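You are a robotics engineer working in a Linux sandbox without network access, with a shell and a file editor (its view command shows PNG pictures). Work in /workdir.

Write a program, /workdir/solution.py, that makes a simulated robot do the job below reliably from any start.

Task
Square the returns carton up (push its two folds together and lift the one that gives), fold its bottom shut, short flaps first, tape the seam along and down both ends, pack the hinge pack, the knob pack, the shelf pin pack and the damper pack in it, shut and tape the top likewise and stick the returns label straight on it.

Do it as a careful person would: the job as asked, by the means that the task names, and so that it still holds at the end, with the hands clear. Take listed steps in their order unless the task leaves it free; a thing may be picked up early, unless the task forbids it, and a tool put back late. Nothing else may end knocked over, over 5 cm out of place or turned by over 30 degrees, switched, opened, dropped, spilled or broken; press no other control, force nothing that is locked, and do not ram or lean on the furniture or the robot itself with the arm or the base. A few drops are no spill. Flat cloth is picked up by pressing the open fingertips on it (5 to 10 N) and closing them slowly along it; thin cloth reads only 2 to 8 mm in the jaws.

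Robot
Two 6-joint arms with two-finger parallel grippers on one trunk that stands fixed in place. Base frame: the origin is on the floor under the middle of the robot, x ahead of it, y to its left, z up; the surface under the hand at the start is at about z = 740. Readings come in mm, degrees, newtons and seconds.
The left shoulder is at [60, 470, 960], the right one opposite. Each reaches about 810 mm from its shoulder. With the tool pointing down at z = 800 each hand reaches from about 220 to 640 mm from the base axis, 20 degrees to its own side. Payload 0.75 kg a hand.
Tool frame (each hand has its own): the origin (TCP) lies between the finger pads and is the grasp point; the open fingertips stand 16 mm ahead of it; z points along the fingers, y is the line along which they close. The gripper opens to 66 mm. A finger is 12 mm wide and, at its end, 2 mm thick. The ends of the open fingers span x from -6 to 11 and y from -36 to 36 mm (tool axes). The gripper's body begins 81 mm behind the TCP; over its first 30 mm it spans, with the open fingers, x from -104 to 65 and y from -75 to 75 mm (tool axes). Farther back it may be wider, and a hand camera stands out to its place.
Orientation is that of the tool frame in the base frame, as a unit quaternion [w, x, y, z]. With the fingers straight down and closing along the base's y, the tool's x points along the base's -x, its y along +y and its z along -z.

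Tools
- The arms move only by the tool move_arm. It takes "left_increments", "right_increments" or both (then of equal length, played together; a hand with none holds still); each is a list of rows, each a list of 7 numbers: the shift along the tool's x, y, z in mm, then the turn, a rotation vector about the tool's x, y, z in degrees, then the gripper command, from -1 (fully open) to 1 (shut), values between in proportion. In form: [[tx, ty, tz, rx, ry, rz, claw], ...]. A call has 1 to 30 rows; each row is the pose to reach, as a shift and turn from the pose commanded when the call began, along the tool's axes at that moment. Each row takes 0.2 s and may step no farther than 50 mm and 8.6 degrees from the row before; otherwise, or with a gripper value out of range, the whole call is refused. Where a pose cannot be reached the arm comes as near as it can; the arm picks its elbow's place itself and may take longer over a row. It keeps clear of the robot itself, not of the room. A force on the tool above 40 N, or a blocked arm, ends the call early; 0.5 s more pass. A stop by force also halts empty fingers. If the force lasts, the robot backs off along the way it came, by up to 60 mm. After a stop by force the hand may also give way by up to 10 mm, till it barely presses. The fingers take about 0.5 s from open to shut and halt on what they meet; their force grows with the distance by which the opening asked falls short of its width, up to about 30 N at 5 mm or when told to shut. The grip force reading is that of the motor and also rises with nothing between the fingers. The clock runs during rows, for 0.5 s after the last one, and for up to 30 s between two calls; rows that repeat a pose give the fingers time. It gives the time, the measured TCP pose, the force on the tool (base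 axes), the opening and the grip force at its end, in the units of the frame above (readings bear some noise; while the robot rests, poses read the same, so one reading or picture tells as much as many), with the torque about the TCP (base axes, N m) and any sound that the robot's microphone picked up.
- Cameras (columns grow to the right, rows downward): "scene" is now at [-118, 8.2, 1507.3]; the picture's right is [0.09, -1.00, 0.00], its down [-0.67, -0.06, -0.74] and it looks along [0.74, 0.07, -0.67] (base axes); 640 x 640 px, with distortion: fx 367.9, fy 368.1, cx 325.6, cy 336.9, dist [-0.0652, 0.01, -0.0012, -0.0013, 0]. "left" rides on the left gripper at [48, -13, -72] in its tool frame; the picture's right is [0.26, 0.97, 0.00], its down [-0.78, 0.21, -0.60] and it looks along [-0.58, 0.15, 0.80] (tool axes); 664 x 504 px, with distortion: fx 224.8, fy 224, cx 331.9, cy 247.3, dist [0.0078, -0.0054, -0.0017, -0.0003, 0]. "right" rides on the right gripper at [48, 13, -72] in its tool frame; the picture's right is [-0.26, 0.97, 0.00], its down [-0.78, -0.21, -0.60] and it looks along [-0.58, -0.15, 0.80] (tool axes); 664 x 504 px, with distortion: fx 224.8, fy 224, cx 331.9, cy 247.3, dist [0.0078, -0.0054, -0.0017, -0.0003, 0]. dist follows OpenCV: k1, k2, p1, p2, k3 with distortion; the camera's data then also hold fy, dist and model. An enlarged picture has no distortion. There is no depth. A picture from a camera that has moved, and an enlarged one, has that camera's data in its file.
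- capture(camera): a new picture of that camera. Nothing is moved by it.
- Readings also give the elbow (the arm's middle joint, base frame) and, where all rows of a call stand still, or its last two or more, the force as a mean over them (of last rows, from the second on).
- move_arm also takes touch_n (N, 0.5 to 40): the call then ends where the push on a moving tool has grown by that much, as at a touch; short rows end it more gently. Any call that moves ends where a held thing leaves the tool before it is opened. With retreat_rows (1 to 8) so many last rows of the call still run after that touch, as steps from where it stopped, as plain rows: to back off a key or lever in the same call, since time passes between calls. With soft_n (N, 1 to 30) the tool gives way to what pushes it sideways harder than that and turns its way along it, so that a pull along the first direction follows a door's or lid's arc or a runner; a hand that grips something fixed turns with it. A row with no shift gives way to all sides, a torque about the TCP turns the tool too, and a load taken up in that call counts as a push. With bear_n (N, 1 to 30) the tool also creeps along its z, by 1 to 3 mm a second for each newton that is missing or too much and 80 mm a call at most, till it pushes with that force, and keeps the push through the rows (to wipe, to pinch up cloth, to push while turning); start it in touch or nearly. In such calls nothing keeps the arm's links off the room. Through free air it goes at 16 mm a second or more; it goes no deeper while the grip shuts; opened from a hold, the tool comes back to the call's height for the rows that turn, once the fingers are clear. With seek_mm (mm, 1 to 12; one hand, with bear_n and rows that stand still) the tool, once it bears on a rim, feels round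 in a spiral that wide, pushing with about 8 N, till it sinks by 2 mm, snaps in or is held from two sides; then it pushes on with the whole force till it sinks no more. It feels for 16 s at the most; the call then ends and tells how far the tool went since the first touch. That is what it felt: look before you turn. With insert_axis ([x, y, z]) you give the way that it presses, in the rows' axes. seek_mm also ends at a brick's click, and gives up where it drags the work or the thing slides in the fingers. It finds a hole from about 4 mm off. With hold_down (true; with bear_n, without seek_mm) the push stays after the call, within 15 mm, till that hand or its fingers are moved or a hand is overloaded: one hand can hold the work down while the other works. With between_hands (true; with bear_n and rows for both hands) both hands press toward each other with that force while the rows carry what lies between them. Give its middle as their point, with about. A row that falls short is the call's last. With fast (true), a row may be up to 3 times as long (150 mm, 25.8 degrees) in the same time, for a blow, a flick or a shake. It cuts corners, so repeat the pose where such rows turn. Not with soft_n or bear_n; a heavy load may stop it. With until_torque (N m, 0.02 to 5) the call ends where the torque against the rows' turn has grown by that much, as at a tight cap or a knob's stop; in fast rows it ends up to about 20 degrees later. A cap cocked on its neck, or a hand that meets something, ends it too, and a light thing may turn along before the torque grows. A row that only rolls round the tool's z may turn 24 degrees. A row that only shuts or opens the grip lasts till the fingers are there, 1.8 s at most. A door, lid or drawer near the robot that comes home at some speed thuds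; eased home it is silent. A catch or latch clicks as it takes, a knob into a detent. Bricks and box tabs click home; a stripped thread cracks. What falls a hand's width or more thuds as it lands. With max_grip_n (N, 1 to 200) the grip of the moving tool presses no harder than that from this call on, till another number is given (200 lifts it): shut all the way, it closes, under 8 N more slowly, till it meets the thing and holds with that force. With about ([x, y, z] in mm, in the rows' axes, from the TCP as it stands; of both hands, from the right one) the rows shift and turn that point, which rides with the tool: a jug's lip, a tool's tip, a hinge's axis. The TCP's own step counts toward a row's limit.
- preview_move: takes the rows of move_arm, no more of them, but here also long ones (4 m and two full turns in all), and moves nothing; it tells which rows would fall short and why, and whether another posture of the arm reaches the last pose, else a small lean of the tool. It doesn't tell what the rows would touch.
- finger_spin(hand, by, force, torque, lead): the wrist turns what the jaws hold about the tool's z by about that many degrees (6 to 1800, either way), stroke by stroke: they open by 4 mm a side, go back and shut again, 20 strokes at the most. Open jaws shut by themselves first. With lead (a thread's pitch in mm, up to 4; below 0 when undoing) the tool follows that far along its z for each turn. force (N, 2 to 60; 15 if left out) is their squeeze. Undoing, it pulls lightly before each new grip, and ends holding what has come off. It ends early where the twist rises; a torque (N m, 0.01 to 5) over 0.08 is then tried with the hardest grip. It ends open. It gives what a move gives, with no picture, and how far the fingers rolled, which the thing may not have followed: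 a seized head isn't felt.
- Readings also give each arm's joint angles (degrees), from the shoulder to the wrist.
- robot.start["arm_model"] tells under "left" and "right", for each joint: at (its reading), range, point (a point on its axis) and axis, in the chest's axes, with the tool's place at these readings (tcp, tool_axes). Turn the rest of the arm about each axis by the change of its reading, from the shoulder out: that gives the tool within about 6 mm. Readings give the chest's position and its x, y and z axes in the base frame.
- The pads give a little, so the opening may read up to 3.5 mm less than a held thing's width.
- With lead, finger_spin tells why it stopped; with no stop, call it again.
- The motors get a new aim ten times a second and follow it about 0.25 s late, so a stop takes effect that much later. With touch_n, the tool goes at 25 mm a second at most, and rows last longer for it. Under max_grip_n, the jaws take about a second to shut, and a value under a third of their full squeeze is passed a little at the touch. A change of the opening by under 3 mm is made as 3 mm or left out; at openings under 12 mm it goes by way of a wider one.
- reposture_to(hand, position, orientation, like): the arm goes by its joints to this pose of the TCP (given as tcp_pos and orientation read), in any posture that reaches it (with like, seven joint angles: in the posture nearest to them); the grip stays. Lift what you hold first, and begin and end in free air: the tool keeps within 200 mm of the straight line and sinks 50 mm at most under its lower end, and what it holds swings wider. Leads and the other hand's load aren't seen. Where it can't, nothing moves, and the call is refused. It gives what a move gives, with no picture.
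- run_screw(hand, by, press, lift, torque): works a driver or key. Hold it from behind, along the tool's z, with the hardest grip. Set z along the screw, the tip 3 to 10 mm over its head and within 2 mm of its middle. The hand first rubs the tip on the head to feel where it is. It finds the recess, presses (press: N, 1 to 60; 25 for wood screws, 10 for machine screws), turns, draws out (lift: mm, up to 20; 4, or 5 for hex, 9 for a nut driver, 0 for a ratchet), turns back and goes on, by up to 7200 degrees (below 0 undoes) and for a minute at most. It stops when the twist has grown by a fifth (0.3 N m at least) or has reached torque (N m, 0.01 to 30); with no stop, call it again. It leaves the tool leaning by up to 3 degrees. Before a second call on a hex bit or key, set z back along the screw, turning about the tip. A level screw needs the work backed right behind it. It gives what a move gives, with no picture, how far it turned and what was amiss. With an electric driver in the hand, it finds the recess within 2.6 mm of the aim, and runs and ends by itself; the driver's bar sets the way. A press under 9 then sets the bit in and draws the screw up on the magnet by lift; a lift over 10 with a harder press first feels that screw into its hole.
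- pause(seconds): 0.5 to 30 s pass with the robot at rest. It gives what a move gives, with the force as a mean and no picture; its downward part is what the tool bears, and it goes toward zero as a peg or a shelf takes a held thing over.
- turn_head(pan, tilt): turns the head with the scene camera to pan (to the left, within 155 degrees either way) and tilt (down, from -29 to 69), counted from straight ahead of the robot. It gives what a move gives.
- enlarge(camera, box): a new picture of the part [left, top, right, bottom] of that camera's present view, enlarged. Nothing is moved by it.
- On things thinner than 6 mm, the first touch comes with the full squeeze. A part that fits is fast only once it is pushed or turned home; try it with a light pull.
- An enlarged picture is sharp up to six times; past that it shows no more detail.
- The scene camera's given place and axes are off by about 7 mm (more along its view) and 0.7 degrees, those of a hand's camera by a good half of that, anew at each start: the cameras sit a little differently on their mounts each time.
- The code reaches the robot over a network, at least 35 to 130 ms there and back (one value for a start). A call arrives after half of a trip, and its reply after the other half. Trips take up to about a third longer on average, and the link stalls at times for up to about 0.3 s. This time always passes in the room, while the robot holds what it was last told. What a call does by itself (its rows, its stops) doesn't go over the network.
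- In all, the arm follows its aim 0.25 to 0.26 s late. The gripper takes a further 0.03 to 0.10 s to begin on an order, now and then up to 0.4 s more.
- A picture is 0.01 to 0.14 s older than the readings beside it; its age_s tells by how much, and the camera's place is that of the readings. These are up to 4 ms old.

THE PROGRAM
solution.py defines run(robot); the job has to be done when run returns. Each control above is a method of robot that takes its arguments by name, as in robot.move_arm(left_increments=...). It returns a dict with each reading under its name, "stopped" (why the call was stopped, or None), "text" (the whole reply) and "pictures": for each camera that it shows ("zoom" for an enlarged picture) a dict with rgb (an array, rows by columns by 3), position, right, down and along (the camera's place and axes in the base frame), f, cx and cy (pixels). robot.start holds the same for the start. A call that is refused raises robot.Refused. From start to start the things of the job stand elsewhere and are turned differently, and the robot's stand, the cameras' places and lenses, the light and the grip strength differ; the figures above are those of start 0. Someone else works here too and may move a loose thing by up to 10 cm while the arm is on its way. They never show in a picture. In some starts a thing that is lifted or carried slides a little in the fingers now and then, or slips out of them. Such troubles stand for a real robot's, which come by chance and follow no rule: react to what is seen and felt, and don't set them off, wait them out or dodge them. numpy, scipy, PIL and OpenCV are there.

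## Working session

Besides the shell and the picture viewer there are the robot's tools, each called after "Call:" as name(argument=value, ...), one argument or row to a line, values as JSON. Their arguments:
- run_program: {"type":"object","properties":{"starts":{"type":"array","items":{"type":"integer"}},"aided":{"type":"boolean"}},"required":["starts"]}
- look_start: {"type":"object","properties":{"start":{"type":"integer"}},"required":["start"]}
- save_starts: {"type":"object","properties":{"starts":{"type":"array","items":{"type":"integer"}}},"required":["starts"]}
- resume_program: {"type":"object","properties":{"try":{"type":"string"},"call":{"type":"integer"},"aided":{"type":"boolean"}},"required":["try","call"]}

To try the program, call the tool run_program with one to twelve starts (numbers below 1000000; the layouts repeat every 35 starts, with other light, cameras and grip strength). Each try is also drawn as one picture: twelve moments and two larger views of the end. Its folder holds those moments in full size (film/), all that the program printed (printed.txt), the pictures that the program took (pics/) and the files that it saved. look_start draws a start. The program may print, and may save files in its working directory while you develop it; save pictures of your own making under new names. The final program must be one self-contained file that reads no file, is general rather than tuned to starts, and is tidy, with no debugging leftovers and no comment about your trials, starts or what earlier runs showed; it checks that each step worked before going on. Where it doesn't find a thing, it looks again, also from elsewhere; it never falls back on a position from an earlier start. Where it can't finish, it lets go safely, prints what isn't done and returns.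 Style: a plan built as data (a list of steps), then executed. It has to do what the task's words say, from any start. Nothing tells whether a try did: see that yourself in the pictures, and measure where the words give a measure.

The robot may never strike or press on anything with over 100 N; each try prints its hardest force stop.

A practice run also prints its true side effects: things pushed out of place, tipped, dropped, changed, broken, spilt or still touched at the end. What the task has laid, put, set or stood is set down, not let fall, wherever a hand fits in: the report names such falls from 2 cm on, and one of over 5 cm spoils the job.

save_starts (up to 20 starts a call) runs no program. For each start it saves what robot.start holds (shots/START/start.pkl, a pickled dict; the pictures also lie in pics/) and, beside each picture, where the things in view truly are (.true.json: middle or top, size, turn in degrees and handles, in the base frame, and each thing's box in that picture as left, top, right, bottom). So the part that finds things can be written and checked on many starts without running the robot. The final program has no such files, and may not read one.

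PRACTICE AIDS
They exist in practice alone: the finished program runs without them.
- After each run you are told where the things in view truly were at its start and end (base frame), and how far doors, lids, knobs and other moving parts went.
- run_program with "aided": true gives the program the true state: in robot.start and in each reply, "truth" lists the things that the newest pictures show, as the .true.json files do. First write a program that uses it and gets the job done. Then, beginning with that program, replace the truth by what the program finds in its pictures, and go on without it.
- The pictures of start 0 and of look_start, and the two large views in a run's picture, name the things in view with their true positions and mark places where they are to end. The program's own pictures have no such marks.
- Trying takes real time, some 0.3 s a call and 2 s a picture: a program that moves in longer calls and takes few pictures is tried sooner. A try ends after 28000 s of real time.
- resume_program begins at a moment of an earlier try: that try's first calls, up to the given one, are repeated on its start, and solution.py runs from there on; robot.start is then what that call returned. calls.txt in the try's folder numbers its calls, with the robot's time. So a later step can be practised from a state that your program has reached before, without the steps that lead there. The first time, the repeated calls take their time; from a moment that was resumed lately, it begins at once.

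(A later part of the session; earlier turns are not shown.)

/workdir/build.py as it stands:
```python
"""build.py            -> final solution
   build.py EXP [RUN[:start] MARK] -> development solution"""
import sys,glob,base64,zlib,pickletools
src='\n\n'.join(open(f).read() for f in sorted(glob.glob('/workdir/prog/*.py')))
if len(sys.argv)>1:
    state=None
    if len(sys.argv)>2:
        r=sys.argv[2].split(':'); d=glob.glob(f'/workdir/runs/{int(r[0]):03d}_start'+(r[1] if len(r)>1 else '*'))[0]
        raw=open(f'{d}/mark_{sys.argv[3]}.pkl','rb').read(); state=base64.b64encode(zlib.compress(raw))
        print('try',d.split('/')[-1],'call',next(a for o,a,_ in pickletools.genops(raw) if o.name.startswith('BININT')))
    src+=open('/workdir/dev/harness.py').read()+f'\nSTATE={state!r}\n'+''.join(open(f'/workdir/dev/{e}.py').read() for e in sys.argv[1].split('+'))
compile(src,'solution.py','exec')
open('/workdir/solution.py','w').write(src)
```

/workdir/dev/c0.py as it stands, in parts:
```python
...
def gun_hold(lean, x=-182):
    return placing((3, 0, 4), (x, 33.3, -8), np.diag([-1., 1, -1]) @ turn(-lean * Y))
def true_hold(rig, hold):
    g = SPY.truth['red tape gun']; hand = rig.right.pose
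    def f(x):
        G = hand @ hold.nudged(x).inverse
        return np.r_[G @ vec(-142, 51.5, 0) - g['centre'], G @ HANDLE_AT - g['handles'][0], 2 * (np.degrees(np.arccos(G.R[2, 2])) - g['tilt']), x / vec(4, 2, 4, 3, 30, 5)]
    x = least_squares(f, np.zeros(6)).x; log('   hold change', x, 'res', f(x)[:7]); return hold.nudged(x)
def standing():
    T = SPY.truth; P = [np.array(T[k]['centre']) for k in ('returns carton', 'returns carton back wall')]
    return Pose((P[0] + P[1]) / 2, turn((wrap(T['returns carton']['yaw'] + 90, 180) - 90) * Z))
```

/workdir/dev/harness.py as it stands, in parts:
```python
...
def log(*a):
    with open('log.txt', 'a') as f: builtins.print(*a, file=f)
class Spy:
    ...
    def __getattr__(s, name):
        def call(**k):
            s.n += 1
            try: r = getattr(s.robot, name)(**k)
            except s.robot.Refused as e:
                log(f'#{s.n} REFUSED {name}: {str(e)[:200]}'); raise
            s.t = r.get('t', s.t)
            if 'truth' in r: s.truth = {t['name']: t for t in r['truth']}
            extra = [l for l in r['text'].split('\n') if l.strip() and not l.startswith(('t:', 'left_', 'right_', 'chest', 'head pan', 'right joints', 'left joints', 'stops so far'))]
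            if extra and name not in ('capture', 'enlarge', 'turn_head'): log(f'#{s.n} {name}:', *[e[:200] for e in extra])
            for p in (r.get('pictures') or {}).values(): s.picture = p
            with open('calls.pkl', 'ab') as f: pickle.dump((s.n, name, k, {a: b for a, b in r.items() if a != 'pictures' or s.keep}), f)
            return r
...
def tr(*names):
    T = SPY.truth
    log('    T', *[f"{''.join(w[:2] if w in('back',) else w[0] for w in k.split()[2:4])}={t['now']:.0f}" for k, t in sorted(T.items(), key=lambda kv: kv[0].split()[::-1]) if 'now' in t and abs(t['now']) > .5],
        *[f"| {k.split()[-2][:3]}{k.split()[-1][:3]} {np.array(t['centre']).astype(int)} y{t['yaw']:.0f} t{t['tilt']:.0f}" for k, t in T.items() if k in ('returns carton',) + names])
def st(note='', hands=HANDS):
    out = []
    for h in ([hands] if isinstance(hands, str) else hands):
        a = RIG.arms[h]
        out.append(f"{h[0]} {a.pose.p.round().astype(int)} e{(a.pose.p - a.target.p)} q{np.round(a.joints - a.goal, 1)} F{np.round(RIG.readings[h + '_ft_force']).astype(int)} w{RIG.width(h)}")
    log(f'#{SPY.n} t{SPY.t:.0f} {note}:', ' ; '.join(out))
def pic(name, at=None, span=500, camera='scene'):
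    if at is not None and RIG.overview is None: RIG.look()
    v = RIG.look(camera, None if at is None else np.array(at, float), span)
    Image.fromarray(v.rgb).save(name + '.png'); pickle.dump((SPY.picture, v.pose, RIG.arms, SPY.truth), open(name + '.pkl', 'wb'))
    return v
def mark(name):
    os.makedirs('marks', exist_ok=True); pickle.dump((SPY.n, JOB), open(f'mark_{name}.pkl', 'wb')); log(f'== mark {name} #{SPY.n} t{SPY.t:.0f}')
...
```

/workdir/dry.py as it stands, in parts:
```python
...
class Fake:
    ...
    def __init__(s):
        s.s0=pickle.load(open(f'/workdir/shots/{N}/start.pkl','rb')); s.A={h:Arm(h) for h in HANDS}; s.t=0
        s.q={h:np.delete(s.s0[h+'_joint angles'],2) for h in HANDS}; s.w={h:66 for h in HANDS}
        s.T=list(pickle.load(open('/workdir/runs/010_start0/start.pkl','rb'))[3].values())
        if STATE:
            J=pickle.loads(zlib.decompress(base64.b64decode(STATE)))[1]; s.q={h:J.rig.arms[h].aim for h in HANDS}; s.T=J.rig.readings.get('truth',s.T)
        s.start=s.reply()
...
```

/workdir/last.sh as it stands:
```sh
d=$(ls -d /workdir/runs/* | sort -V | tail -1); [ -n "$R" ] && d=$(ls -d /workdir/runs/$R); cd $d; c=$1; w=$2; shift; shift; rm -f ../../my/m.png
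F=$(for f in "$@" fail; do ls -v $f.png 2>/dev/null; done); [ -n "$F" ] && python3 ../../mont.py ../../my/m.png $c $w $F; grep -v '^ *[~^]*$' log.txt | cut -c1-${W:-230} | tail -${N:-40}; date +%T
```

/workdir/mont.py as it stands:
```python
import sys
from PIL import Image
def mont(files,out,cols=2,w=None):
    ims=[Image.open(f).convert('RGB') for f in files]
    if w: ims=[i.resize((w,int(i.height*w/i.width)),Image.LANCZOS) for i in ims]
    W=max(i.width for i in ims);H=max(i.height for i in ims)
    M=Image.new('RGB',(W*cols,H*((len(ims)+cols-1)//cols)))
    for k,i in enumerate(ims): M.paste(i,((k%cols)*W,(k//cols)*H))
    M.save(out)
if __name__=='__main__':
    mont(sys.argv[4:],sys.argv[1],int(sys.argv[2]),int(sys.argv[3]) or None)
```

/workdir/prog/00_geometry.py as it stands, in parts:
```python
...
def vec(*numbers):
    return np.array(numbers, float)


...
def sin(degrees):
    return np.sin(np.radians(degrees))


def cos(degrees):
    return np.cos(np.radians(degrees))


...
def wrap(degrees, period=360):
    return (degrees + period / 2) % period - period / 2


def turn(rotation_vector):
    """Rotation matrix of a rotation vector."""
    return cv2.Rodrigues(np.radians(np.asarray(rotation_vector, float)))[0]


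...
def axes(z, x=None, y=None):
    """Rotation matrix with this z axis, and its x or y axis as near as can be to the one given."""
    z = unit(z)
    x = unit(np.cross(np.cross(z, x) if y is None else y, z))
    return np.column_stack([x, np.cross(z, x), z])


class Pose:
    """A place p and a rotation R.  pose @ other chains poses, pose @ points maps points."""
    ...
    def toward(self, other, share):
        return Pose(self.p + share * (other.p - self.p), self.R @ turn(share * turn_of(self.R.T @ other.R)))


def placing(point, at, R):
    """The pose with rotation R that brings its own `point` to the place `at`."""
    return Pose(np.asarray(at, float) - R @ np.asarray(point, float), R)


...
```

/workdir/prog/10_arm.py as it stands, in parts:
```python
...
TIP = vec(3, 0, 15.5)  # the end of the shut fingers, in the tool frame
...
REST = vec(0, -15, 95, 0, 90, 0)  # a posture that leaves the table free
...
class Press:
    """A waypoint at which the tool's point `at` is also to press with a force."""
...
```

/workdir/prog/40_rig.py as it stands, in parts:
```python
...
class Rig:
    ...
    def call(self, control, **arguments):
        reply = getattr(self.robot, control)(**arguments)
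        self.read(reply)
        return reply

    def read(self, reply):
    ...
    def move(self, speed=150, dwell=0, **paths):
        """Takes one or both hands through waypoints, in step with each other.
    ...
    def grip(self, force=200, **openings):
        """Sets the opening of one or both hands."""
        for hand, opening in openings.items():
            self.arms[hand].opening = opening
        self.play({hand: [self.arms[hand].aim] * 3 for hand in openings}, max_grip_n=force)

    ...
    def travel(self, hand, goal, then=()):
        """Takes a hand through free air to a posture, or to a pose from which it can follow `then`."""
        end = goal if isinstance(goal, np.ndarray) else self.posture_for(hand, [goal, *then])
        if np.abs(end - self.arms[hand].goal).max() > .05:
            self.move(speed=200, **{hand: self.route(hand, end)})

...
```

View /workdir/my/m.png

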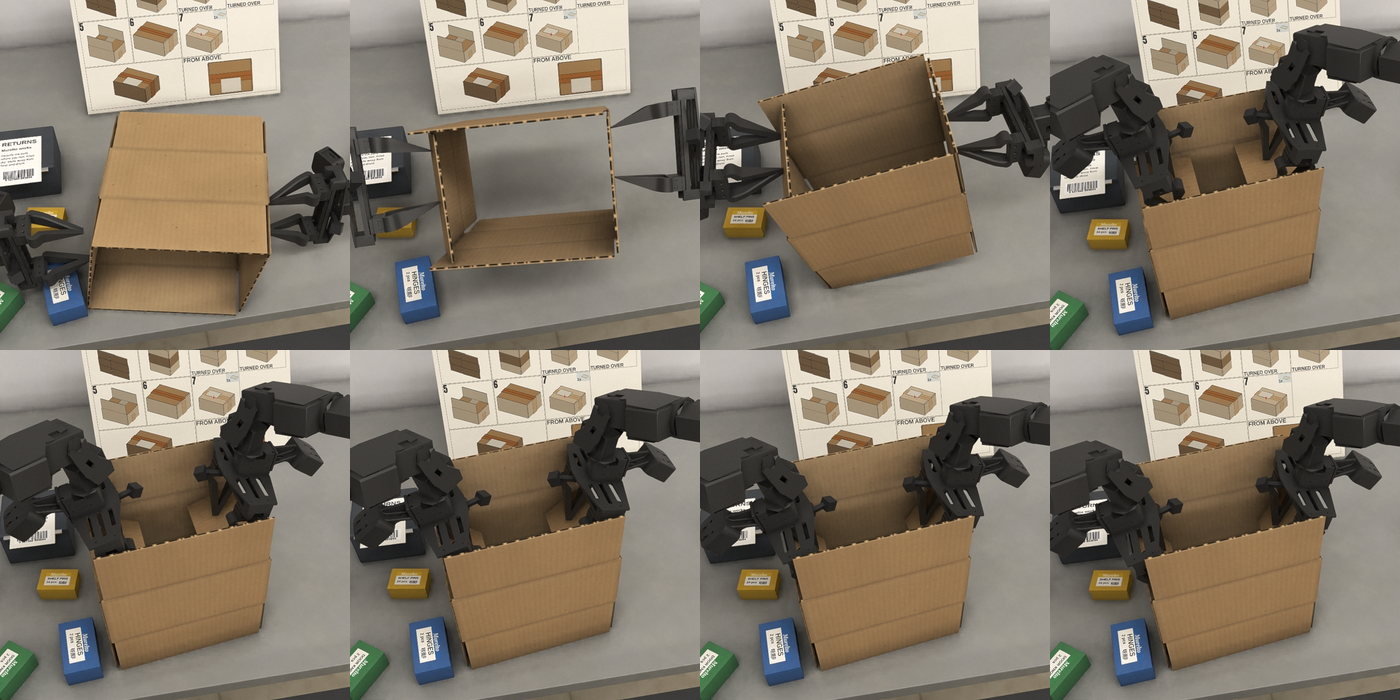

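```bash
cd /workdir && cat >> dev/c0.py <<'EOF'
def along_x():
    T = SPY.truth; P = [np.array(T[k]['centre']) for k in ('returns carton', 'returns carton back wall')]
    return Pose((P[0] + P[1]) / 2, turn(wrap(T['returns carton']['yaw'], 180) * Z))
def on_flap(C, d, a, r=55, gap=0, most=72, F=None):
    half, z = (120, 46.9) if abs(d[0]) else (85, 50.5); b = min(a, most)
    P = C @ placing(TIP, d * (half - r * sin(a) + (3.6 + gap) * cos(a)) + Z * (z + r * cos(a) + (3.6 + gap) * sin(a)), axes(-d * cos(b) - Z * sin(b), x=Z * cos(b) - d * sin(b)))
    return P if F is None else Press(P, -F * C.R @ (d * cos(a) + Z * sin(a)))
EOF
sed -i "s/if 'truth' in r: s.truth = {t\['name'\]: t for t in r\['truth'\]}/if 'truth' in r: s.truth = {**s.truth, **{t['name']: t for t in r['truth']}}; s.fresh = [t['name'] for t in r['truth']]/" dev/harness.py
sed -i "s/if 'now' in t and abs(t\['now'\]) > .5\]/if 'now' in t and abs(t['now']) > 2.5 and k in SPY.fresh and 'right wall' not in k and 'back wall' not in k]/" dev/harness.py
cat > dev/f6.py <<'EOF'
def experiment(job, rig):
    pic('s'); C = standing(); rig.obstacles['carton'] = [(C @ Pose((0, y, 0)), (250, 6, 276)) for y in (-87, 87)] + [(C @ Pose((0, 0, -43)), (250, 180, 188))]
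    rig.travel('left', REST)
    def pinch(C): return C @ Pose((0, -86.8, 122), axes(-Z, x=X))
    rig.grip(right=40)
    D = Pose((400, -40, C.p[2]))
    way = [pinch(C.toward(D, k / 6)) for k in range(7)]
    rig.travel('right', way[0] + 50 * Z, way); rig.move(speed=80, right=way[0]); rig.grip(force=20, right=0); st('pinched', 'right'); tr(); pic('b0', C.p + 50 * Z, 500)
    rig.move(speed=120, right=[w + 2 * Z for w in way]); st('turned', 'right'); tr(); pic('b1', C.p + 50 * Z, 500)
    rig.grip(right=66); rig.move(right=way[-1] + 55 * Z); tr()
    C = along_x(); rig.obstacles['carton'] = [(C, (250, 180, 276))]; sides = dict(left=Y, right=-Y)
    for h, d in sides.items(): rig.travel(h, on_flap(C, d, 0, gap=25), [on_flap(C, d, a) for a in range(0, 91, 15)])
    mark('ready')
    for A in ([0], [10, 20], [30, 45], [60, 75], [90]):
        rig.move(speed=70, **{h: [on_flap(C, d, a, F=6) for a in A] for h, d in sides.items()}); st(A[-1]); tr()
    pic('b2', C.p + 50 * Z, 500); mark('shut')
    rig.move(speed=70, dwell=5, **{h: [on_flap(C, d, a, F=20) for a in A] for h, d in sides.items()}); st(A[-1]); tr()
    rig.move(speed=70, **{h: [on_flap(C, d, a) for a in (75, 60, 45, 30)] for h, d in sides.items()}); tr(); pic('b3', C.p + 50 * Z, 500); mark('creased')
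EOF
python3 build.py c0+f6 33 k3 && python3 dry.py
```

```text
try 033_start0 call 65
s.items(): rig.travel(h, on_flap(C, d, 0, gap=25), [on_flap(C, d, a) for a in range(0, 91, 15)])
                               ~~~~~~~~~~^^^^^^^^^^^^^^^^^^^^^^^^^^^^^^^^^^^^^^^^^^^^^^^^^^^^^^^^^^^^^^^^^^^^^^^^^^^
  File "/workdir/solution.py", line 733, in travel
    end = goal if isinstance(goal, np.ndarray) else self.posture_for(hand, [goal, *then])
                                                    ~~~~~~~~~~~~~~~~^^^^^^^^^^^^^^^^^^^^^
  File "/workdir/solution.py", line 729, in posture_for
    raise Unreachable(f"the {hand} hand cannot work at {poses[-1].p.round()}")
sol.Unreachable: the left hand cannot work at [454. -47. 944.]

    T lb=91 rb=93 lw=88 | retcar [330 -61 876] y-82 t90
```

```bash
cd /workdir && sed -i "s/    C = along_x(); rig/    C = along_x() if abs(along_x().yaw) < 45 else D; rig/" dev/f6.py && python3 build.py c0+f6 33 k3 && python3 dry.py
```

```text
try 033_start0 call 65
    !! #78 left wrist singular [ 10.  -3. 104. -39.   6. -66.]
    !! #80 right wrist singular [  21.   14.   86.  -41.    6. -133.]
    !! #85 arms 3 apart
    !! #86 arms -3 apart
    !! #88 arms -3 apart
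```

```bash
cd /workdir && sed -i "s/most=72/most=64/" dev/c0.py && python3 build.py c0+f6 33 k3 && python3 dry.py
```

```text
try 033_start0 call 65
    !! #78 left wrist singular [ 10.  -3. 104. -39.   6. -66.]
    !! #80 right wrist singular [  21.   14.   86.  -41.    6. -133.]
```

Call:
resume_program(
  try="033_start0",
  call=65,
  aided=true,
)

```text
start 0: the program ran to its end; ended at 190 s after 23 calls; force stops 0; side effects: returns carton back bottom is still touched; returns carton front bottom is still touched; picture: runs/034_start0/film.png
truly, at the start (base frame, mm): returns carton middle [450.0, -65.0, 742.0], turned -90.0 degrees; hinge pack middle [348.0, 120.0, 759.0], turned -171.0 degrees; returns carton inside top [405.0, -65.0, 828.0], turned -90.0 degrees; knob pack middle [331.0, 227.0, 758.0], turned 142.0 degrees; shelf pin pack middle [495.0, 147.0, 755.0], turned -100.0 degrees; damper pack middle [528.0, 309.0, 756.0], turned 36.0 degrees; returns label middle [595.0, 180.0, 815.0], turned -90.0 degrees; returns carton front bottom flap middle [356.0, -65.0, 742.0], turned to 0.0 degrees (shut 90.0, open 0.0); returns carton left bottom flap middle [360.0, -30.0, 749.0], turned to 0.0 degrees (shut 90.0, open 0.0); returns carton back bottom flap middle [356.0, -235.0, 752.0], turned to 0.0 degrees (shut 90.0, open 0.0); label feeder middle [621.0, 180.0, 777.0], turned -90.0 degrees; returns carton left wall middle [450.0, -30.0, 749.0], turned to 2.0 degrees (shut 90.0, open 0.0); returns carton back wall middle [450.0, -235.0, 752.0], turned to 178.0 degrees (shut 90.0, open 0.0); returns carton left top flap middle [540.0, -30.0, 749.0], turned to 0.0 degrees (shut 90.0, open 0.0); returns carton front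 top flap middle [544.0, -65.0, 742.0], turned to 0.0 degrees (shut 90.0, open 0.0); returns carton back top flap middle [544.0, -235.0, 752.0], turned to 0.0 degrees (shut 90.0, open 0.0)
truly, at the end (base frame, mm): returns carton middle [407.0, -126.0, 876.0], turned -2.0 degrees; hinge pack middle [347.0, 116.0, 759.0], turned -174.0 degrees; returns carton inside top [410.0, -39.0, 921.0], turned -2.0 degrees; knob pack middle [331.0, 227.0, 758.0], turned 142.0 degrees; shelf pin pack middle [495.0, 147.0, 755.0], turned -100.0 degrees; damper pack middle [528.0, 309.0, 756.0], turned 36.0 degrees; returns label middle [595.0, 180.0, 815.0], turned -90.0 degrees; returns carton front bottom flap middle [407.0, -124.0, 970.0], turned to 1.8 degrees (shut 90.0, open 0.0); returns carton back bottom flap middle [419.0, 46.0, 970.0], turned to 1.9 degrees (shut 90.0, open 0.0); returns carton back wall middle [419.0, 48.0, 876.0], turned to 92.0 degrees (shut 90.0, open 0.0); returns carton right bottom flap middle [492.0, -41.0, 932.0], turned to 78.5 degrees (shut 90.0, open 0.0); returns carton right wall middle [535.0, -44.0, 876.0], turned to 88.0 degrees (shut 90.0, open 0.0); returns carton left bottom flap middle [333.0, -37.0, 932.0], turned to 78.4 degrees (shut 90.0, open 0.0); returns carton back top flap middle [419.0, 46.0, 783.0], turned to 1.9 degrees (shut 90.0, open 0.0); returns carton front top flap middle [407.0, -127.0, 783.0], turned to -1.4 degrees (shut 90.0, open 0.0); returns carton left wall middle [291.0, -34.0, 876.0], turned to 88.0 degrees (shut 90.0, open 0.0)
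truly, parts that move: returns carton front bottom flap turns from 90 (shut) to 0 (open) degrees: 0 at the start, -6.7 to 13.4 on the way, 1.8 at the end; returns carton left bottom flap turns from 90 (shut) to 0 (open) degrees: 0 at the start, 0 to 141.5 on the way, 78.4 at the end; returns carton back bottom flap turns from 90 (shut) to 0 (open) degrees: 0 at the start, -3.9 to 13.2 on the way, 1.9 at the end; returns carton left wall turns from 90 (shut) to 0 (open) degrees: 2 at the start, 2 to 93.3 on the way, 88 at the end; returns carton back wall turns from 90 (shut) to 0 (open) degrees: 178 at the start, 86.7 to 178 on the way, 92 at the end; returns carton left top flap turns from 90 (shut) to 0 (open) degrees: 0 at the start, -0.2 to 0.4 on the way, 0.4 at the end; returns carton front top flap turns from 90 (shut) to 0 (open) degrees: 0 at the start, -1.5 to 0 on the way, -1.4 at the end; returns carton back top flap turns from 90 (shut) to 0 (open) degrees: 0 at the start, 0 to 2.1 on the way, 1.9 at the end
```

```bash
cd /workdir && ./last.sh 4 350 'b[0-3]' 'c[0-4]'
```

```text
#72 t155 pinched: r [331 -64 999] e[0.3 0.5 0.5] q[ 0.   0.1 -0.2 -0.   0.1 -0.5] F[5 8 3] w2.7
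    T lb=91 rb=78 lw=88 | retcar [332 -61 877] y-82 t90
#74 t159 turned: r [ 400 -128  999] e[ 0.1 -1.6 -1.2] q[-0.1 -0.   0.3 -0.2  0.   0.2] F[-5 -6 -1] w2.7
    T lb=91 rb=78 lw=88 | retcar [ 399 -129  877] y-1 t90
    T lb=91 rb=78 lw=88 | retcar [ 399 -129  876] y-1 t90
== mark ready #81 t181
#82 t183 0: l [399  57 978] e[-6.8 -4.6 -0.3] q[ 0.9 -0.1  0.2  0.1 -0.1 -0. ] F[-5  6  2] w66.0 ; r [ 399 -143  979] e[-3.1  3.8  0.1] q[ 0.7  0.  -0.   0.2  0.  -0.2] F[-5 -6  3] w65.6
    T bab=5 fb=6 lb=81 rb=78 lw=89 | retcar [ 401 -130  876] y-2 t90
#83 t185 20: l [411  50 981] e[ 5.8  7.8 -1. ] q[-1.1 -0.2  0.5 -0.  -0.1 -0.8] F[ 0 10 -2] w66.0 ; r [ 408 -138  980] e[  6.1 -10.   -1.7] q[-1.5 -0.2  0.6 -0.  -0.1 -0.4] F[  0 -12  -1] w65.6
    T bab=13 fb=13 lb=79 rb=79 lw=90 | retcar [ 412 -131  876] y-2 t90
#84 t187 45: l [442  56 967] e[ 37.2  37.1 -10. ] q[-5.2  0.2  1.  -0.9  0.2 -3.2] F[-3 25  4] w65.6 ; r [ 431 -141  968] e[ 28.2 -36.5  -8.5] q[-5.3  0.1  0.9 -1.1 -0.1 -3.2] F[ -5 -24   4] w65.6
    T bab=13 fb=13 lb=79 rb=79 lw=90 | retcar [ 412 -130  876] y-2 t90
#85 move_arm: stopped in row 5 (left hand): the arm was blocked (hand on something outside); the commanded pose is now the measured one
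Traceback (most recent call last):
  File "solution.py", line 865, in run
    try: experiment(JOB, RIG)
  File "solution.py", line 914, in experiment
    rig.move(speed=70, **{h: [on_flap(C, d, a, F=6) for a in A] for h, d in sides.items()}); st(A[-1]); tr()
  File "solution.py", line 852, in _checked_move
    out = _move(s, *a, **k); (c, r), (d, e) = s.left.balls(s.left.goal), s.right.balls(s.right.goal)
  File "solution.py", line 642, in move
    self.play({hand: aims + aims[-1:] * dwell * (k == calls - 1) for hand, aims in rows.items()})
  File "solution.py", line 619, in play
    raise Trouble(f"a move ended early ({reason})")
sol.Trouble: a move ended early (stopped in row 5 (left hand): the arm was blocked (hand on something outside); the commanded pose is now the measured one)
    T lb=78 rb=78 lw=88 | retcar [ 407 -126  876] y-2 t90
02:41:05
```

View /workdir/my/m.png

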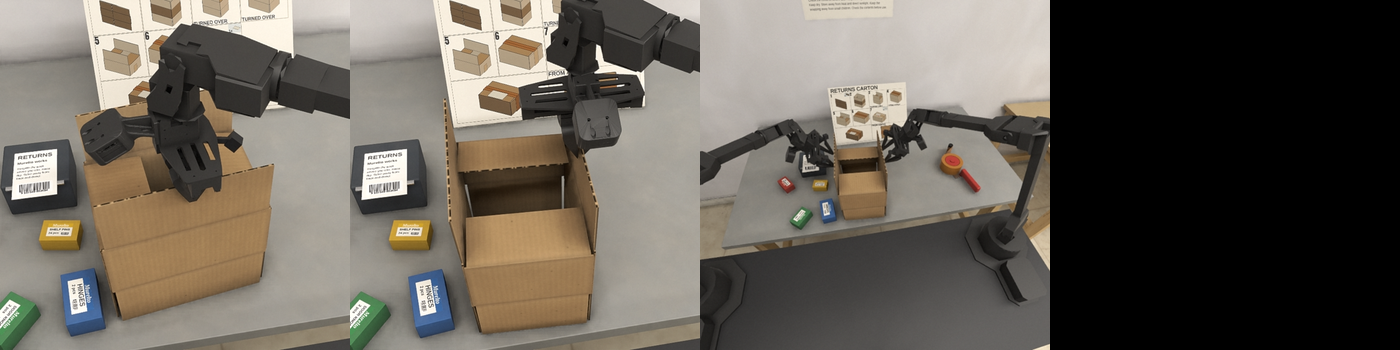

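```bash
cd /workdir && cat > dev/f7.py <<'EOF'
def experiment(job, rig):
    pic('s'); sides = dict(left=-X, right=X)
    def at(C, d, a, F=None): return on_flap(C, d, a, r=44, most=np.interp(a, (90, 140, 180), (70, 80, 112)), gap=np.interp(a, (90, 150), (0, 4)), F=F)
    for k, (top, wait) in enumerate(((120, 0), (120, 20), (155, 0), (165, 0), (178, 0))):
        U = standing(); A = np.linspace(70, top, 6)
        rig.move(**{h: at(U, d, 60) for h, d in sides.items()})
        rig.move(speed=80, dwell=1, **{h: [at(U, d, a, 3 * (a > 110)) for a in A] for h, d in sides.items()}); st(top); tr(); pic(f'c{k}', U.p + 50 * Z, 500)
        if wait: rig.call('pause', seconds=wait)
        rig.move(speed=80, **{h: [at(U, d, a) for a in A[::-1]] + [at(U, d, 45)] for h, d in sides.items()}); tr(); mark(f'k{k}')
    rig.call('pause', seconds=20); tr()
EOF
python3 build.py c0+f7 33 k4 && python3 dry.py
```

```text
try 033_start0 call 69
```

```bash
cd /workdir && python3 build.py c0+f7 33 k0 && python3 dry.py
```

```text
try 033_start0 call 53
```

Call:
resume_program(
  try="033_start0",
  call=53,
  aided=true,
)

```text
start 0: the program ran to its end; ended at 164 s after 20 calls; force stops 0; side effects: none; picture: runs/035_start0/film.png
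truly, at the start (base frame, mm): returns carton middle [450.0, -65.0, 742.0], turned -90.0 degrees; hinge pack middle [348.0, 120.0, 759.0], turned -171.0 degrees; returns carton inside top [405.0, -65.0, 828.0], turned -90.0 degrees; knob pack middle [331.0, 227.0, 758.0], turned 142.0 degrees; shelf pin pack middle [495.0, 147.0, 755.0], turned -100.0 degrees; damper pack middle [528.0, 309.0, 756.0], turned 36.0 degrees; returns label middle [595.0, 180.0, 815.0], turned -90.0 degrees; returns carton front bottom flap middle [356.0, -65.0, 742.0], turned to 0.0 degrees (shut 90.0, open 0.0); returns carton left bottom flap middle [360.0, -30.0, 749.0], turned to 0.0 degrees (shut 90.0, open 0.0); returns carton back bottom flap middle [356.0, -235.0, 752.0], turned to 0.0 degrees (shut 90.0, open 0.0); label feeder middle [621.0, 180.0, 777.0], turned -90.0 degrees; returns carton left wall middle [450.0, -30.0, 749.0], turned to 2.0 degrees (shut 90.0, open 0.0); returns carton back wall middle [450.0, -235.0, 752.0], turned to 178.0 degrees (shut 90.0, open 0.0); returns carton left top flap middle [540.0, -30.0, 749.0], turned to 0.0 degrees (shut 90.0, open 0.0); returns carton front top flap middle [544.0, -65.0, 742.0], turned to 0.0 degrees (shut 90.0, open 0.0); returns carton back top flap middle [544.0, -235.0, 752.0], turned to 0.0 degrees (shut 90.0, open 0.0)
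truly, at the end (base frame, mm): returns carton middle [333.0, -65.0, 876.0], turned -79.0 degrees; hinge pack middle [349.0, 114.0, 759.0], turned -175.0 degrees; returns carton inside top [418.0, -48.0, 921.0], turned -79.0 degrees; knob pack middle [331.0, 227.0, 758.0], turned 142.0 degrees; shelf pin pack middle [495.0, 147.0, 755.0], turned -100.0 degrees; damper pack middle [528.0, 309.0, 756.0], turned 36.0 degrees; returns label middle [595.0, 180.0, 815.0], turned -90.0 degrees; returns carton left bottom flap middle [402.0, 27.0, 913.0], turned to 103.7 degrees (shut 90.0, open 0.0); returns carton right bottom flap middle [436.0, -129.0, 913.0], turned to 103.8 degrees (shut 90.0, open 0.0); returns carton right wall middle [443.0, -171.0, 876.0], turned to 87.7 degrees (shut 90.0, open 0.0); returns carton left wall middle [395.0, 68.0, 876.0], turned to 87.7 degrees (shut 90.0, open 0.0); returns carton front bottom flap middle [332.0, -65.0, 970.0], turned to -1.4 degrees (shut 90.0, open 0.0); returns carton back bottom flap middle [506.0, -37.0, 970.0], turned to -1.5 degrees (shut 90.0, open 0.0); returns carton back wall middle [505.0, -38.0, 876.0], turned to 92.3 degrees (shut 90.0, open 0.0); returns carton right top flap middle [442.0, -171.0, 787.0], turned to 0.2 degrees (shut 90.0, open 0.0); returns carton left top flap middle [395.0, 69.0, 787.0], turned to -0.2 degrees (shut 90.0, open 0.0)
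truly, parts that move: returns carton front bottom flap turns from 90 (shut) to 0 (open) degrees: 0 at the start, -6.7 to 1.2 on the way, -1.4 at the end; returns carton left bottom flap turns from 90 (shut) to 0 (open) degrees: 0 at the start, 0 to 161.5 on the way, 103.7 at the end; returns carton back bottom flap turns from 90 (shut) to 0 (open) degrees: 0 at the start, -3.9 to 0.2 on the way, -1.5 at the end; returns carton left wall turns from 90 (shut) to 0 (open) degrees: 2 at the start, 2 to 93.3 on the way, 87.7 at the end; returns carton back wall turns from 90 (shut) to 0 (open) degrees: 178 at the start, 86.7 to 178 on the way, 92.3 at the end; returns carton left top flap turns from 90 (shut) to 0 (open) degrees: 0 at the start, -0.2 to 0 on the way, -0.2 at the end; returns carton front top flap turns from 90 (shut) to 0 (open) degrees: 0 at the start, 0 to 0 on the way, 0 at the end; returns carton back top flap turns from 90 (shut) to 0 (open) degrees: 0 at the start, 0 to 0.1 on the way, 0.1 at the end
```

```bash
cd /workdir && ./last.sh 4 350 'c[2-4]'
```

```text
#56 t117 120: l [406  32 921] e[2.6 0.7 0.7] q[-0.2  0.1 -0.4 -0.3  0.1 -0.1] F[-4  5  4] w66.0 ; r [ 430 -140  924] e[ 2.1 -0.9  4.1] q[-0.3 -0.2 -0.4  0.2  0.4  0.4] F[-3 -2  5] w66.0
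    T lb=119 rb=115 lw=88 | retcar [333 -63 876] y-82 t90
    T lb=65 rb=61 lw=87 | retcar [331 -61 876] y-81 t90
== mark k0 #58 t120
#60 t124 120: l [405  34 921] e[1.2 1.  1.2] q[-0.1 -0.1 -0.1 -0.2  0.1  0.1] F[-5  4  5] w66.0 ; r [ 432 -140  921] e[ 1.4 -3.   1. ] q[-0.5 -0.1 -0.   0.3  0.4  0.2] F[-6 -3  4] w66.0
    T lb=119 rb=121 lw=88 | retcar [333 -62 876] y-81 t90
    T lb=75 rb=73 lw=87 | retcar [332 -62 876] y-80 t90
== mark k1 #63 t147
#65 t151 155: l [399  44 900] e[-1.7 -0.2 -2. ] q[ 0.1 -0.3  0.9  0.1 -0.7 -1. ] F[-5  2  1] w66.0 ; r [ 435 -148  901] e[ 0.2 -1.  -1.1] q[-0.2  0.   0.2  0.3 -0.1  0.5] F[-6 -1  3] w66.0
    T lb=154 rb=156 lw=88 | retcar [333 -63 876] y-80 t90
    T lb=100 rb=101 lw=88 | retcar [332 -63 876] y-80 t90
== mark k2 #67 t154
#69 t159 165: l [401  48 897] e[ 0.2 -0.6 -0.7] q[ 0.   0.4 -0.6 -0.   0.3 -0.8] F[-6  6  0] w66.0 ; r [ 436 -153  898] e[-0.4 -1.5 -0.2] q[-0.2  0.1 -0.1  0.3  0.5  0.1] F[-6 -2  0] w66.0
    T lb=162 rb=164 lw=89 | retcar [333 -66 876] y-79 t90
    T lb=104 rb=104 lw=88 | retcar [333 -65 876] y-79 t90
== mark k3 #71 t163
Traceback (most recent call last):
  File "solution.py", line 865, in run
    try: experiment(JOB, RIG)
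  File "solution.py", line 906, in experiment
    rig.move(speed=80, dwell=1, **{h: [at(U, d, a, 3 * (a > 110)) for a in A] for h, d in sides.items()}); st(top); tr(); pic(f'c{k}', U.p + 50 * Z, 500)
  File "solution.py", line 852, in _checked_move
    out = _move(s, *a, **k); (c, r), (d, e) = s.left.balls(s.left.goal), s.right.balls(s.right.goal)
  File "solution.py", line 629, in move
    legs = {hand: self.leg(self.arms[hand], states[hand][-1], path[min(k, len(path) - 1)])
  File "solution.py", line 844, in _checked_leg
    way = _leg(arm, state, waypoint); c, r = arm.balls(way[:, :6])
  File "solution.py", line 650, in leg
    way = arm.track(state[:6], [waypoint.pose if isinstance(waypoint, Press) else waypoint])
  File "solution.py", line 250, in track
    way.append(self.posture(start.toward(pose, (k + 1) / count), way[-1]))
  File "solution.py", line 240, in posture
    raise Unreachable(f"the {self.name} hand cannot reach {pose.p.round()}")
sol.Unreachable: the left hand cannot reach [398.  55. 895.]
    T lb=104 rb=104 lw=88 | retcar [333 -65 876] y-79 t90
02:59:21
```

```bash
cd /workdir && cat > dev/f7.py <<'EOF'
def experiment(job, rig):
    pic('s'); sides = dict(left=-X, right=X)
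    def at(C, d, a, F=None): return on_flap(C, d, a, r=44, most=np.interp(a, (90, 140, 180), (70, 80, 112)), gap=np.interp(a, (90, 150), (0, 4)), F=F)
    for k, (top, wait) in enumerate(((120, 1), (120, 3), (140, 1), (155, 1))):
        U = standing(); A = np.linspace(70, top, 6)
        rig.move(**{h: at(U, d, 60) for h, d in sides.items()})
        rig.move(speed=80, dwell=1, **{h: [at(U, d, a, 3 * (a > 110)) for a in A] for h, d in sides.items()})
        for _ in range(wait): rig.call('pause', seconds=30)
        tr()
        rig.move(speed=80, **{h: [at(U, d, a) for a in A[::-1]] + [at(U, d, 45)] for h, d in sides.items()}); tr(); mark(f'k{k}')
EOF
python3 build.py c0+f7 35 k1 && python3 dry.py
```

```text
try 035_start0 call 63
```

Call:
resume_program(
  try="035_start0",
  call=63,
  aided=true,
)

```text
start 0: the program ran to its end; ended at 356 s after 19 calls; force stops 0; side effects: none; picture: runs/036_start0/film.png
truly, at the start (base frame, mm): returns carton middle [450.0, -65.0, 742.0], turned -90.0 degrees; hinge pack middle [348.0, 120.0, 759.0], turned -171.0 degrees; returns carton inside top [405.0, -65.0, 828.0], turned -90.0 degrees; knob pack middle [331.0, 227.0, 758.0], turned 142.0 degrees; shelf pin pack middle [495.0, 147.0, 755.0], turned -100.0 degrees; damper pack middle [528.0, 309.0, 756.0], turned 36.0 degrees; returns label middle [595.0, 180.0, 815.0], turned -90.0 degrees; returns carton front bottom flap middle [356.0, -65.0, 742.0], turned to 0.0 degrees (shut 90.0, open 0.0); returns carton left bottom flap middle [360.0, -30.0, 749.0], turned to 0.0 degrees (shut 90.0, open 0.0); returns carton back bottom flap middle [356.0, -235.0, 752.0], turned to 0.0 degrees (shut 90.0, open 0.0); label feeder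 middle [621.0, 180.0, 777.0], turned -90.0 degrees; returns carton left wall middle [450.0, -30.0, 749.0], turned to 2.0 degrees (shut 90.0, open 0.0); returns carton back wall middle [450.0, -235.0, 752.0], turned to 178.0 degrees (shut 90.0, open 0.0); returns carton left top flap middle [540.0, -30.0, 749.0], turned to 0.0 degrees (shut 90.0, open 0.0); returns carton front top flap middle [544.0, -65.0, 742.0], turned to 0.0 degrees (shut 90.0, open 0.0); returns carton back top flap middle [544.0, -235.0, 752.0], turned to 0.0 degrees (shut 90.0, open 0.0)
truly, at the end (base frame, mm): returns carton middle [337.0, -63.0, 876.0], turned -78.0 degrees; hinge pack middle [349.0, 114.0, 759.0], turned -175.0 degrees; returns carton inside top [422.0, -45.0, 921.0], turned -78.0 degrees; knob pack middle [331.0, 227.0, 758.0], turned 142.0 degrees; shelf pin pack middle [495.0, 147.0, 755.0], turned -100.0 degrees; damper pack middle [528.0, 309.0, 756.0], turned 36.0 degrees; returns label middle [595.0, 180.0, 815.0], turned -90.0 degrees; returns carton left bottom flap middle [404.0, 30.0, 912.0], turned to 105.1 degrees (shut 90.0, open 0.0); returns carton right bottom flap middle [441.0, -127.0, 912.0], turned to 105.2 degrees (shut 90.0, open 0.0); returns carton right wall middle [448.0, -168.0, 876.0], turned to 87.7 degrees (shut 90.0, open 0.0); returns carton left wall middle [397.0, 71.0, 876.0], turned to 87.7 degrees (shut 90.0, open 0.0); returns carton front bottom flap middle [336.0, -64.0, 970.0], turned to -1.4 degrees (shut 90.0, open 0.0); returns carton back bottom flap middle [509.0, -33.0, 970.0], turned to -1.4 degrees (shut 90.0, open 0.0); returns carton back wall middle [508.0, -33.0, 876.0], turned to 92.3 degrees (shut 90.0, open 0.0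); returns carton left top flap middle [397.0, 71.0, 787.0], turned to -0.2 degrees (shut 90.0, open 0.0); returns carton front top flap middle [337.0, -64.0, 783.0], turned to -0.2 degrees (shut 90.0, open 0.0)
truly, parts that move: returns carton front bottom flap turns from 90 (shut) to 0 (open) degrees: 0 at the start, -1.8 to 0 on the way, -1.4 at the end; returns carton left bottom flap turns from 90 (shut) to 0 (open) degrees: 0 at the start, 0 to 151.8 on the way, 105.1 at the end; returns carton back bottom flap turns from 90 (shut) to 0 (open) degrees: 0 at the start, -1.7 to 0 on the way, -1.4 at the end; returns carton left wall turns from 90 (shut) to 0 (open) degrees: 2 at the start, 2 to 87.8 on the way, 87.7 at the end; returns carton back wall turns from 90 (shut) to 0 (open) degrees: 178 at the start, 92.2 to 178 on the way, 92.3 at the end; returns carton left top flap turns from 90 (shut) to 0 (open) degrees: 0 at the start, -0.2 to 0 on the way, -0.2 at the end; returns carton front top flap turns from 90 (shut) to 0 (open) degrees: 0 at the start, -0.4 to 0.9 on the way, -0.2 at the end; returns carton back top flap turns from 90 (shut) to 0 (open) degrees: 0 at the start, 0 to 2.7 on the way, 2.7 at the end
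```

```bash
cd /workdir && ./last.sh 4 350 'c[2-4]'
```

```text
    T lb=120 rb=122 lw=88 | retcar [333 -63 876] y-80 t90
    T lb=75 rb=74 lw=87 | retcar [333 -63 876] y-80 t90
== mark k0 #68 t184
    T lb=122 rb=122 lw=88 | retcar [335 -62 876] y-80 t90
    T lb=86 rb=74 lw=88 | retcar [334 -62 876] y-80 t90
== mark k1 #74 t282
    T lb=138 rb=140 bat=3 lw=88 | retcar [336 -62 876] y-80 t90
    T lb=97 rb=98 lw=88 | retcar [336 -63 876] y-79 t90
== mark k2 #78 t319
    T lb=152 rb=156 lw=88 | retcar [336 -63 876] y-79 t90
    T lb=105 rb=105 lw=88 | retcar [337 -63 876] y-78 t90
== mark k3 #82 t356
03:09:24
```

```bash
cd /workdir && python3 - <<'EOF'
s=open('dev/f6.py').read()
s=s.replace("    rig.move(speed=70, dwell=5, **{h: [on_flap(C, d, a, F=20) for a in A] for h, d in sides.items()}); st(A[-1]); tr()\n","    rig.call('pause', seconds=5)\n").replace("F=6","F=4")
s+='''    C = along_x() if abs(along_x().yaw) < 45 else D
    hold = C @ placing(TIP, (-70, 0, 54.1), axes(X * sin(25) - Z * cos(25), x=X))
    rig.obstacles['carton'] = [(C @ Pose((0, 0, -15)), (250, 180, 246))]
    rig.travel('right', REST); rig.travel('left', hold + 75 * Z, [hold]); rig.move(speed=60, left=Press(hold, -12 * Z)); st('hold'); tr(); pic('b4', C.p + 50 * Z, 500); mark('hold')
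    gun = job.places['tape gun']; hold = gun_hold(37); p = gun @ hold
    rig.grip(right=44); rig.travel('right', p + 80 * Z, [p]); rig.move(speed=80, dwell=1, right=p)
    rig.grip(right=0); rig.right.load = (4, hold.inverse @ vec(-120, 50, 0))
    rig.move(speed=80, right=p + 250 * Z); pic('g'); hold = true_hold(rig, hold)
    G = C @ Pose((175, 0, 10), axes(-Y, x=-Z)) @ hold
    rig.move(right=G - 120 * Y + 40 * Z); pic('b5'); job.hold = true_hold(rig, hold); log(rig.right.goal); mark('gun')
    rig.move(right=G); log(rig.right.goal); pic('b6', C.p + 50 * Z, 600)
'''
open('dev/f6.py','w').write(s)
EOF
python3 build.py c0+f6 35 k3 && python3 dry.py
```

```text
try 035_start0 call 71
    !! #84 left wrist singular [ 10.  -3. 104. -39.   6. -66.]
    !! #86 right wrist singular [  21.   14.   86.  -41.    6. -133.]
    !! #97 right wrist singular [ 18.   2. 103. -67.  -4. -70.]
    !! #99 left wrist singular [ 47.  22.  75. -82.  -5. -96.]
    !! #104 right near tape gun: -2
    !! #106 right near tape gun: -15Traceback (most recent call last):
  File "/workdir/solution.py", line 865, in run
    try: experiment(JOB, RIG)
         ~~~~~~~~~~^^^^^^^^^^
  File "/workdir/solution.py", line 925, in experiment
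    rig.move(speed=80, right=p + 250 * Z); pic('g'); hold = true_hold(rig, hold)
                                                            ~~~~~~~~~^^^^^^^^^^^
  File "/workdir/solution.py", line 885, in true_hold
    g = SPY.truth['red tape gun']; hand = rig.right.pose
        ~~~~~~~~~^^^^^^^^^^^^^^^^
KeyError: 'red tape gun'

    T lb=104 rb=104 lw=88 | retcar [333 -65 876] y-79 t90
```

```bash
cd /workdir && sed -i "s/s.T=J.rig.readings.get('truth',s.T)/s.T=s.T+J.rig.readings.get('truth',[])/" dry.py && sed -i "s/    rig.grip(right=0); rig.right.load/    del rig.obstacles['tape gun']; rig.grip(right=0); rig.right.load/" dev/f6.py && python3 build.py c0+f6 35 k3 && python3 dry.py
```

```text
try 035_start0 call 71
    !! #84 left wrist singular [ 10.  -3. 104. -39.   6. -66.]
    !! #86 right wrist singular [  21.   14.   86.  -41.    6. -133.]
    !! #97 right wrist singular [ 18.   2. 103. -67.  -4. -70.]
    !! #99 left wrist singular [ 47.  22.  75. -82.  -5. -96.]
    !! #104 right near tape gun: -2solution.py", line 844, in _checked_leg
    way = _leg(arm, state, waypoint); c, r = arm.balls(way[:, :6])
  File "/workdir/solution.py", line 650, in leg
    way = arm.track(state[:6], [waypoint.pose if isinstance(waypoint, Press) else waypoint])
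  File "/workdir/solution.py", line 250, in track
    way.append(self.posture(start.toward(pose, (k + 1) / count), way[-1]))
               ~~~~~~~~~~~~^^^^^^^^^^^^^^^^^^^^^^^^^^^^^^^^^^^^^^^^^^^^^^
  File "/workdir/solution.py", line 240, in posture
    raise Unreachable(f"the {self.name} hand cannot reach {pose.p.round()}")
sol.Unreachable: the right hand cannot reach [ 595. -421. 1096.]

    T lb=104 rb=104 lw=88 | retcar [333 -65 876] y-79 t90
```

```bash
cd /workdir && sed -i "s/D = Pose((400, -40, C.p\[2\]))/D = Pose((400, -60, C.p[2]), turn(-15 * Z))/" dev/f6.py && sed -i "s/return hold.nudged(x)/return hold.nudged(x) if norm(f(x)[:6]) < 15 else hold/" dev/c0.py && python3 build.py c0+f6 35 k3 && python3 dry.py
```

```text
try 035_start0 call 71
    !! #86 right wrist singular [  23.    5.  102.  -33.    3. -132.]
    !! #96 right wrist singular [ 23.  -3. 114. -67.  -4. -80.]
    !! #105 right near tape gun: -2
```

Call:
resume_program(
  try="035_start0",
  call=71,
  aided=true,
)

```text
start 0: the program ran to its end; ended at 269 s after 41 calls; force stops 0; side effects: returns carton back bottom is still touched; returns carton front bottom is still touched; returns gun is still touched; picture: runs/037_start0/film.png
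truly, at the start (base frame, mm): returns carton middle [450.0, -65.0, 742.0], turned -90.0 degrees; hinge pack middle [348.0, 120.0, 759.0], turned -171.0 degrees; returns carton inside top [405.0, -65.0, 828.0], turned -90.0 degrees; knob pack middle [331.0, 227.0, 758.0], turned 142.0 degrees; shelf pin pack middle [495.0, 147.0, 755.0], turned -100.0 degrees; damper pack middle [528.0, 309.0, 756.0], turned 36.0 degrees; returns label middle [595.0, 180.0, 815.0], turned -90.0 degrees; returns carton front bottom flap middle [356.0, -65.0, 742.0], turned to 0.0 degrees (shut 90.0, open 0.0); returns carton left bottom flap middle [360.0, -30.0, 749.0], turned to 0.0 degrees (shut 90.0, open 0.0); returns carton back bottom flap middle [356.0, -235.0, 752.0], turned to 0.0 degrees (shut 90.0, open 0.0); label feeder middle [621.0, 180.0, 777.0], turned -90.0 degrees; returns carton left wall middle [450.0, -30.0, 749.0], turned to 2.0 degrees (shut 90.0, open 0.0); returns carton back wall middle [450.0, -235.0, 752.0], turned to 178.0 degrees (shut 90.0, open 0.0); returns carton left top flap middle [540.0, -30.0, 749.0], turned to 0.0 degrees (shut 90.0, open 0.0); returns carton front top flap middle [544.0, -65.0, 742.0], turned to 0.0 degrees (shut 90.0, open 0.0); returns carton back top flap middle [544.0, -235.0, 752.0], turned to 0.0 degrees (shut 90.0, open 0.0)
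truly, at the end (base frame, mm): returns carton middle [376.0, -151.0, 876.0], turned -16.0 degrees; hinge pack middle [349.0, 114.0, 759.0], turned -175.0 degrees; knob pack middle [331.0, 227.0, 758.0], turned 142.0 degrees; shelf pin pack middle [495.0, 147.0, 755.0], turned -100.0 degrees; damper pack middle [528.0, 309.0, 756.0], turned 36.0 degrees; returns label middle [595.0, 180.0, 815.0], turned -90.0 degrees; returns carton left bottom flap middle [327.0, -49.0, 922.0], turned to 91.8 degrees (shut 90.0, open 0.0); red tape gun middle [626.0, -129.0, 1024.0], turned -22.0 degrees; returns carton left wall middle [285.0, -35.0, 876.0], turned to 87.7 degrees (shut 90.0, open 0.0); returns carton front bottom flap middle [388.0, -109.0, 927.0], turned to 90.3 degrees (shut 90.0, open 0.0); returns carton back bottom flap middle [418.0, -27.0, 927.0], turned to 90.3 degrees (shut 90.0, open 0.0); returns carton back wall middle [429.0, 14.0, 876.0], turned to 92.3 degrees (shut 90.0, open 0.0); returns carton right bottom flap middle [479.0, -88.0, 921.0], turned to 92.5 degrees (shut 90.0, open 0.0); returns carton left top flap middle [285.0, -35.0, 787.0], turned to -0.2 degrees (shut 90.0, open 0.0); returns carton front top flap middle [377.0, -149.0, 783.0], turned to 2.5 degrees (shut 90.0, open 0.0); returns carton back top flap middle [429.0, 15.0, 783.0], turned to -1.1 degrees (shut 90.0, open 0.0)
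truly, parts that move: returns carton front bottom flap turns from 90 (shut) to 0 (open) degrees: 0 at the start, -1.5 to 90.3 on the way, 90.3 at the end; returns carton left bottom flap turns from 90 (shut) to 0 (open) degrees: 0 at the start, 0 to 161.5 on the way, 91.8 at the end; returns carton back bottom flap turns from 90 (shut) to 0 (open) degrees: 0 at the start, -1.5 to 90.3 on the way, 90.3 at the end; returns carton left wall turns from 90 (shut) to 0 (open) degrees: 2 at the start, 2 to 88.6 on the way, 87.7 at the end; returns carton back wall turns from 90 (shut) to 0 (open) degrees: 178 at the start, 91.4 to 178 on the way, 92.3 at the end; returns carton left top flap turns from 90 (shut) to 0 (open) degrees: 0 at the start, -0.2 to 0 on the way, -0.2 at the end; returns carton front top flap turns from 90 (shut) to 0 (open) degrees: 0 at the start, -0.4 to 2.5 on the way, 2.5 at the end; returns carton back top flap turns from 90 (shut) to 0 (open) degrees: 0 at the start, -1.1 to 1.6 on the way, -1.1 at the end
```

```bash
cd /workdir && ./last.sh 3 400 'b[1-6]'
```

```text
#78 t184 pinched: r [334 -69 996] e[ 0.1 -0.7 -1.6] q[-0.  -0.2  0.6 -0.1 -0.5 -0.3] F[5 8 1] w2.7
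    T lb=104 rb=104 lw=88 | retcar [335 -64 877] y-79 t90
#80 t188 turned: r [ 378 -146  998] e[ 0.5 -2.3 -1.6] q[-0.2 -0.1  0.4 -0.2 -0.1 -0. ] F[-6 -6 -3] w2.7
    T lb=104 rb=104 lw=88 | retcar [ 375 -146  878] y-16 t91
    T lb=104 rb=104 lw=88 | retcar [ 375 -148  876] y-16 t90
== mark ready #86 t204
#87 t206 0: l [426  31 978] e[-3.8 -4.  -0.6] q[ 0.6  0.1 -0.1 -0.1 -0.1  0.2] F[-1  6  1] w66.0 ; r [ 371 -163  978] e[-1.9  2.4 -0.9] q[ 0.5  0.1  0.   0.2  0.1 -0.2] F[-6 -4  3] w65.6
    T bab=4 fb=5 lb=94 rb=94 lw=88 | retcar [ 375 -150  876] y-16 t90
#88 t208 20: l [430  23 982] e[5.4 6.2 0.2] q[-0.9 -0.2  0.3 -0.1  0.1 -0.2] F[ 3  7 -2] w66.0 ; r [ 379 -149  982] e[ 1.2 -2.5  0.1] q[-0.4 -0.2  0.3  0.3 -0.  -0.7] F[-2 -8 -1] w65.6
    T bab=14 fb=18 lb=92 rb=93 lw=88 | retcar [ 379 -148  876] y-16 t90
#89 t210 45: l [427   0 977] e[8.5 6.  0.5] q[-1.  -0.   0.   0.1 -0.2  0.3] F[-2  9  5] w65.6 ; r [ 386 -126  976] e[ 1.9 -1.8 -0.7] q[-0.4  0.1  0.2  0.6  0.1 -0. ] F[-4 -7  4] w65.6
    T bab=39 fb=45 lb=92 rb=93 lw=88 | retcar [ 379 -149  876] y-16 t90
#90 t211 75: l [421 -19 959] e[8.1 5.2 2.2] q[-0.9 -0.1 -0.2 -0.  -0.   0.6] F[2 1 8] w65.6 ; r [ 392 -107  956] e[ 1.8 -1.8 -1.2] q[-0.2  0.1 -0.  -0.3 -0.   0.4] F[-4 -5  5] w65.6
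    T bab=70 fb=76 lb=92 rb=93 lw=88 | retcar [ 379 -148  876] y-16 t90
#91 t212 90: l [420 -21 944] e[7.9 5.7 0.8] q[-0.8 -0.6  0.9 -0.2 -0.9  0.5] F[1 2 8] w65.3 ; r [ 393 -105  945] e[ 1.9 -1.9  2.3] q[-0.3 -0.4  0.2  0.1  0.2  0.2] F[2 1 8] w65.6
    T bab=90 fb=89 lb=92 rb=93 lw=88 | retcar [ 379 -147  876] y-16 t90
== mark shut #92 t212
    T bab=52 fb=52 lb=92 rb=92 lw=88 | retcar [ 377 -148  876] y-16 t90
== mark creased #95 t221
#101 t248 hold: l [324 -44 943] e[-3.3 -0.2 -0.1] q[ 0.4 -0.   0.  -0.1  0.4  0.3] F[ 0 -1 19] w64.9 ; r [ 368 -471 1117] e[-0.1  0.1 -2. ] q[ 0.  -0.1  0.5  0.  -0.4 -0.1] F[ 1  0 -3] w65.6
    T bab=90 fb=90 lb=92 rb=92 lw=88 | retcar [ 376 -151  876] y-16 t90
== mark hold #102 t248
    !! #105 right near tape gun: -2
   hold change [ 0.9  2.   1.5 -0.1 -0.4 -1.6] res [-2.5 -0.6 -0.   2.5  1.1 -0.1  0. ]
   hold change [ 0.3 -3.4  0.6 -0.7  0.1  0.2] res [-0.9  0.3  2.5  0.1 -0.  -2.6 -0. ]
[  8.   31.7  49.7  49.9  74.6 112.3]
== mark gun #110 t267
[ 20.8  40.1  42.6  45.4  64.5 120.6]
03:34:24
```

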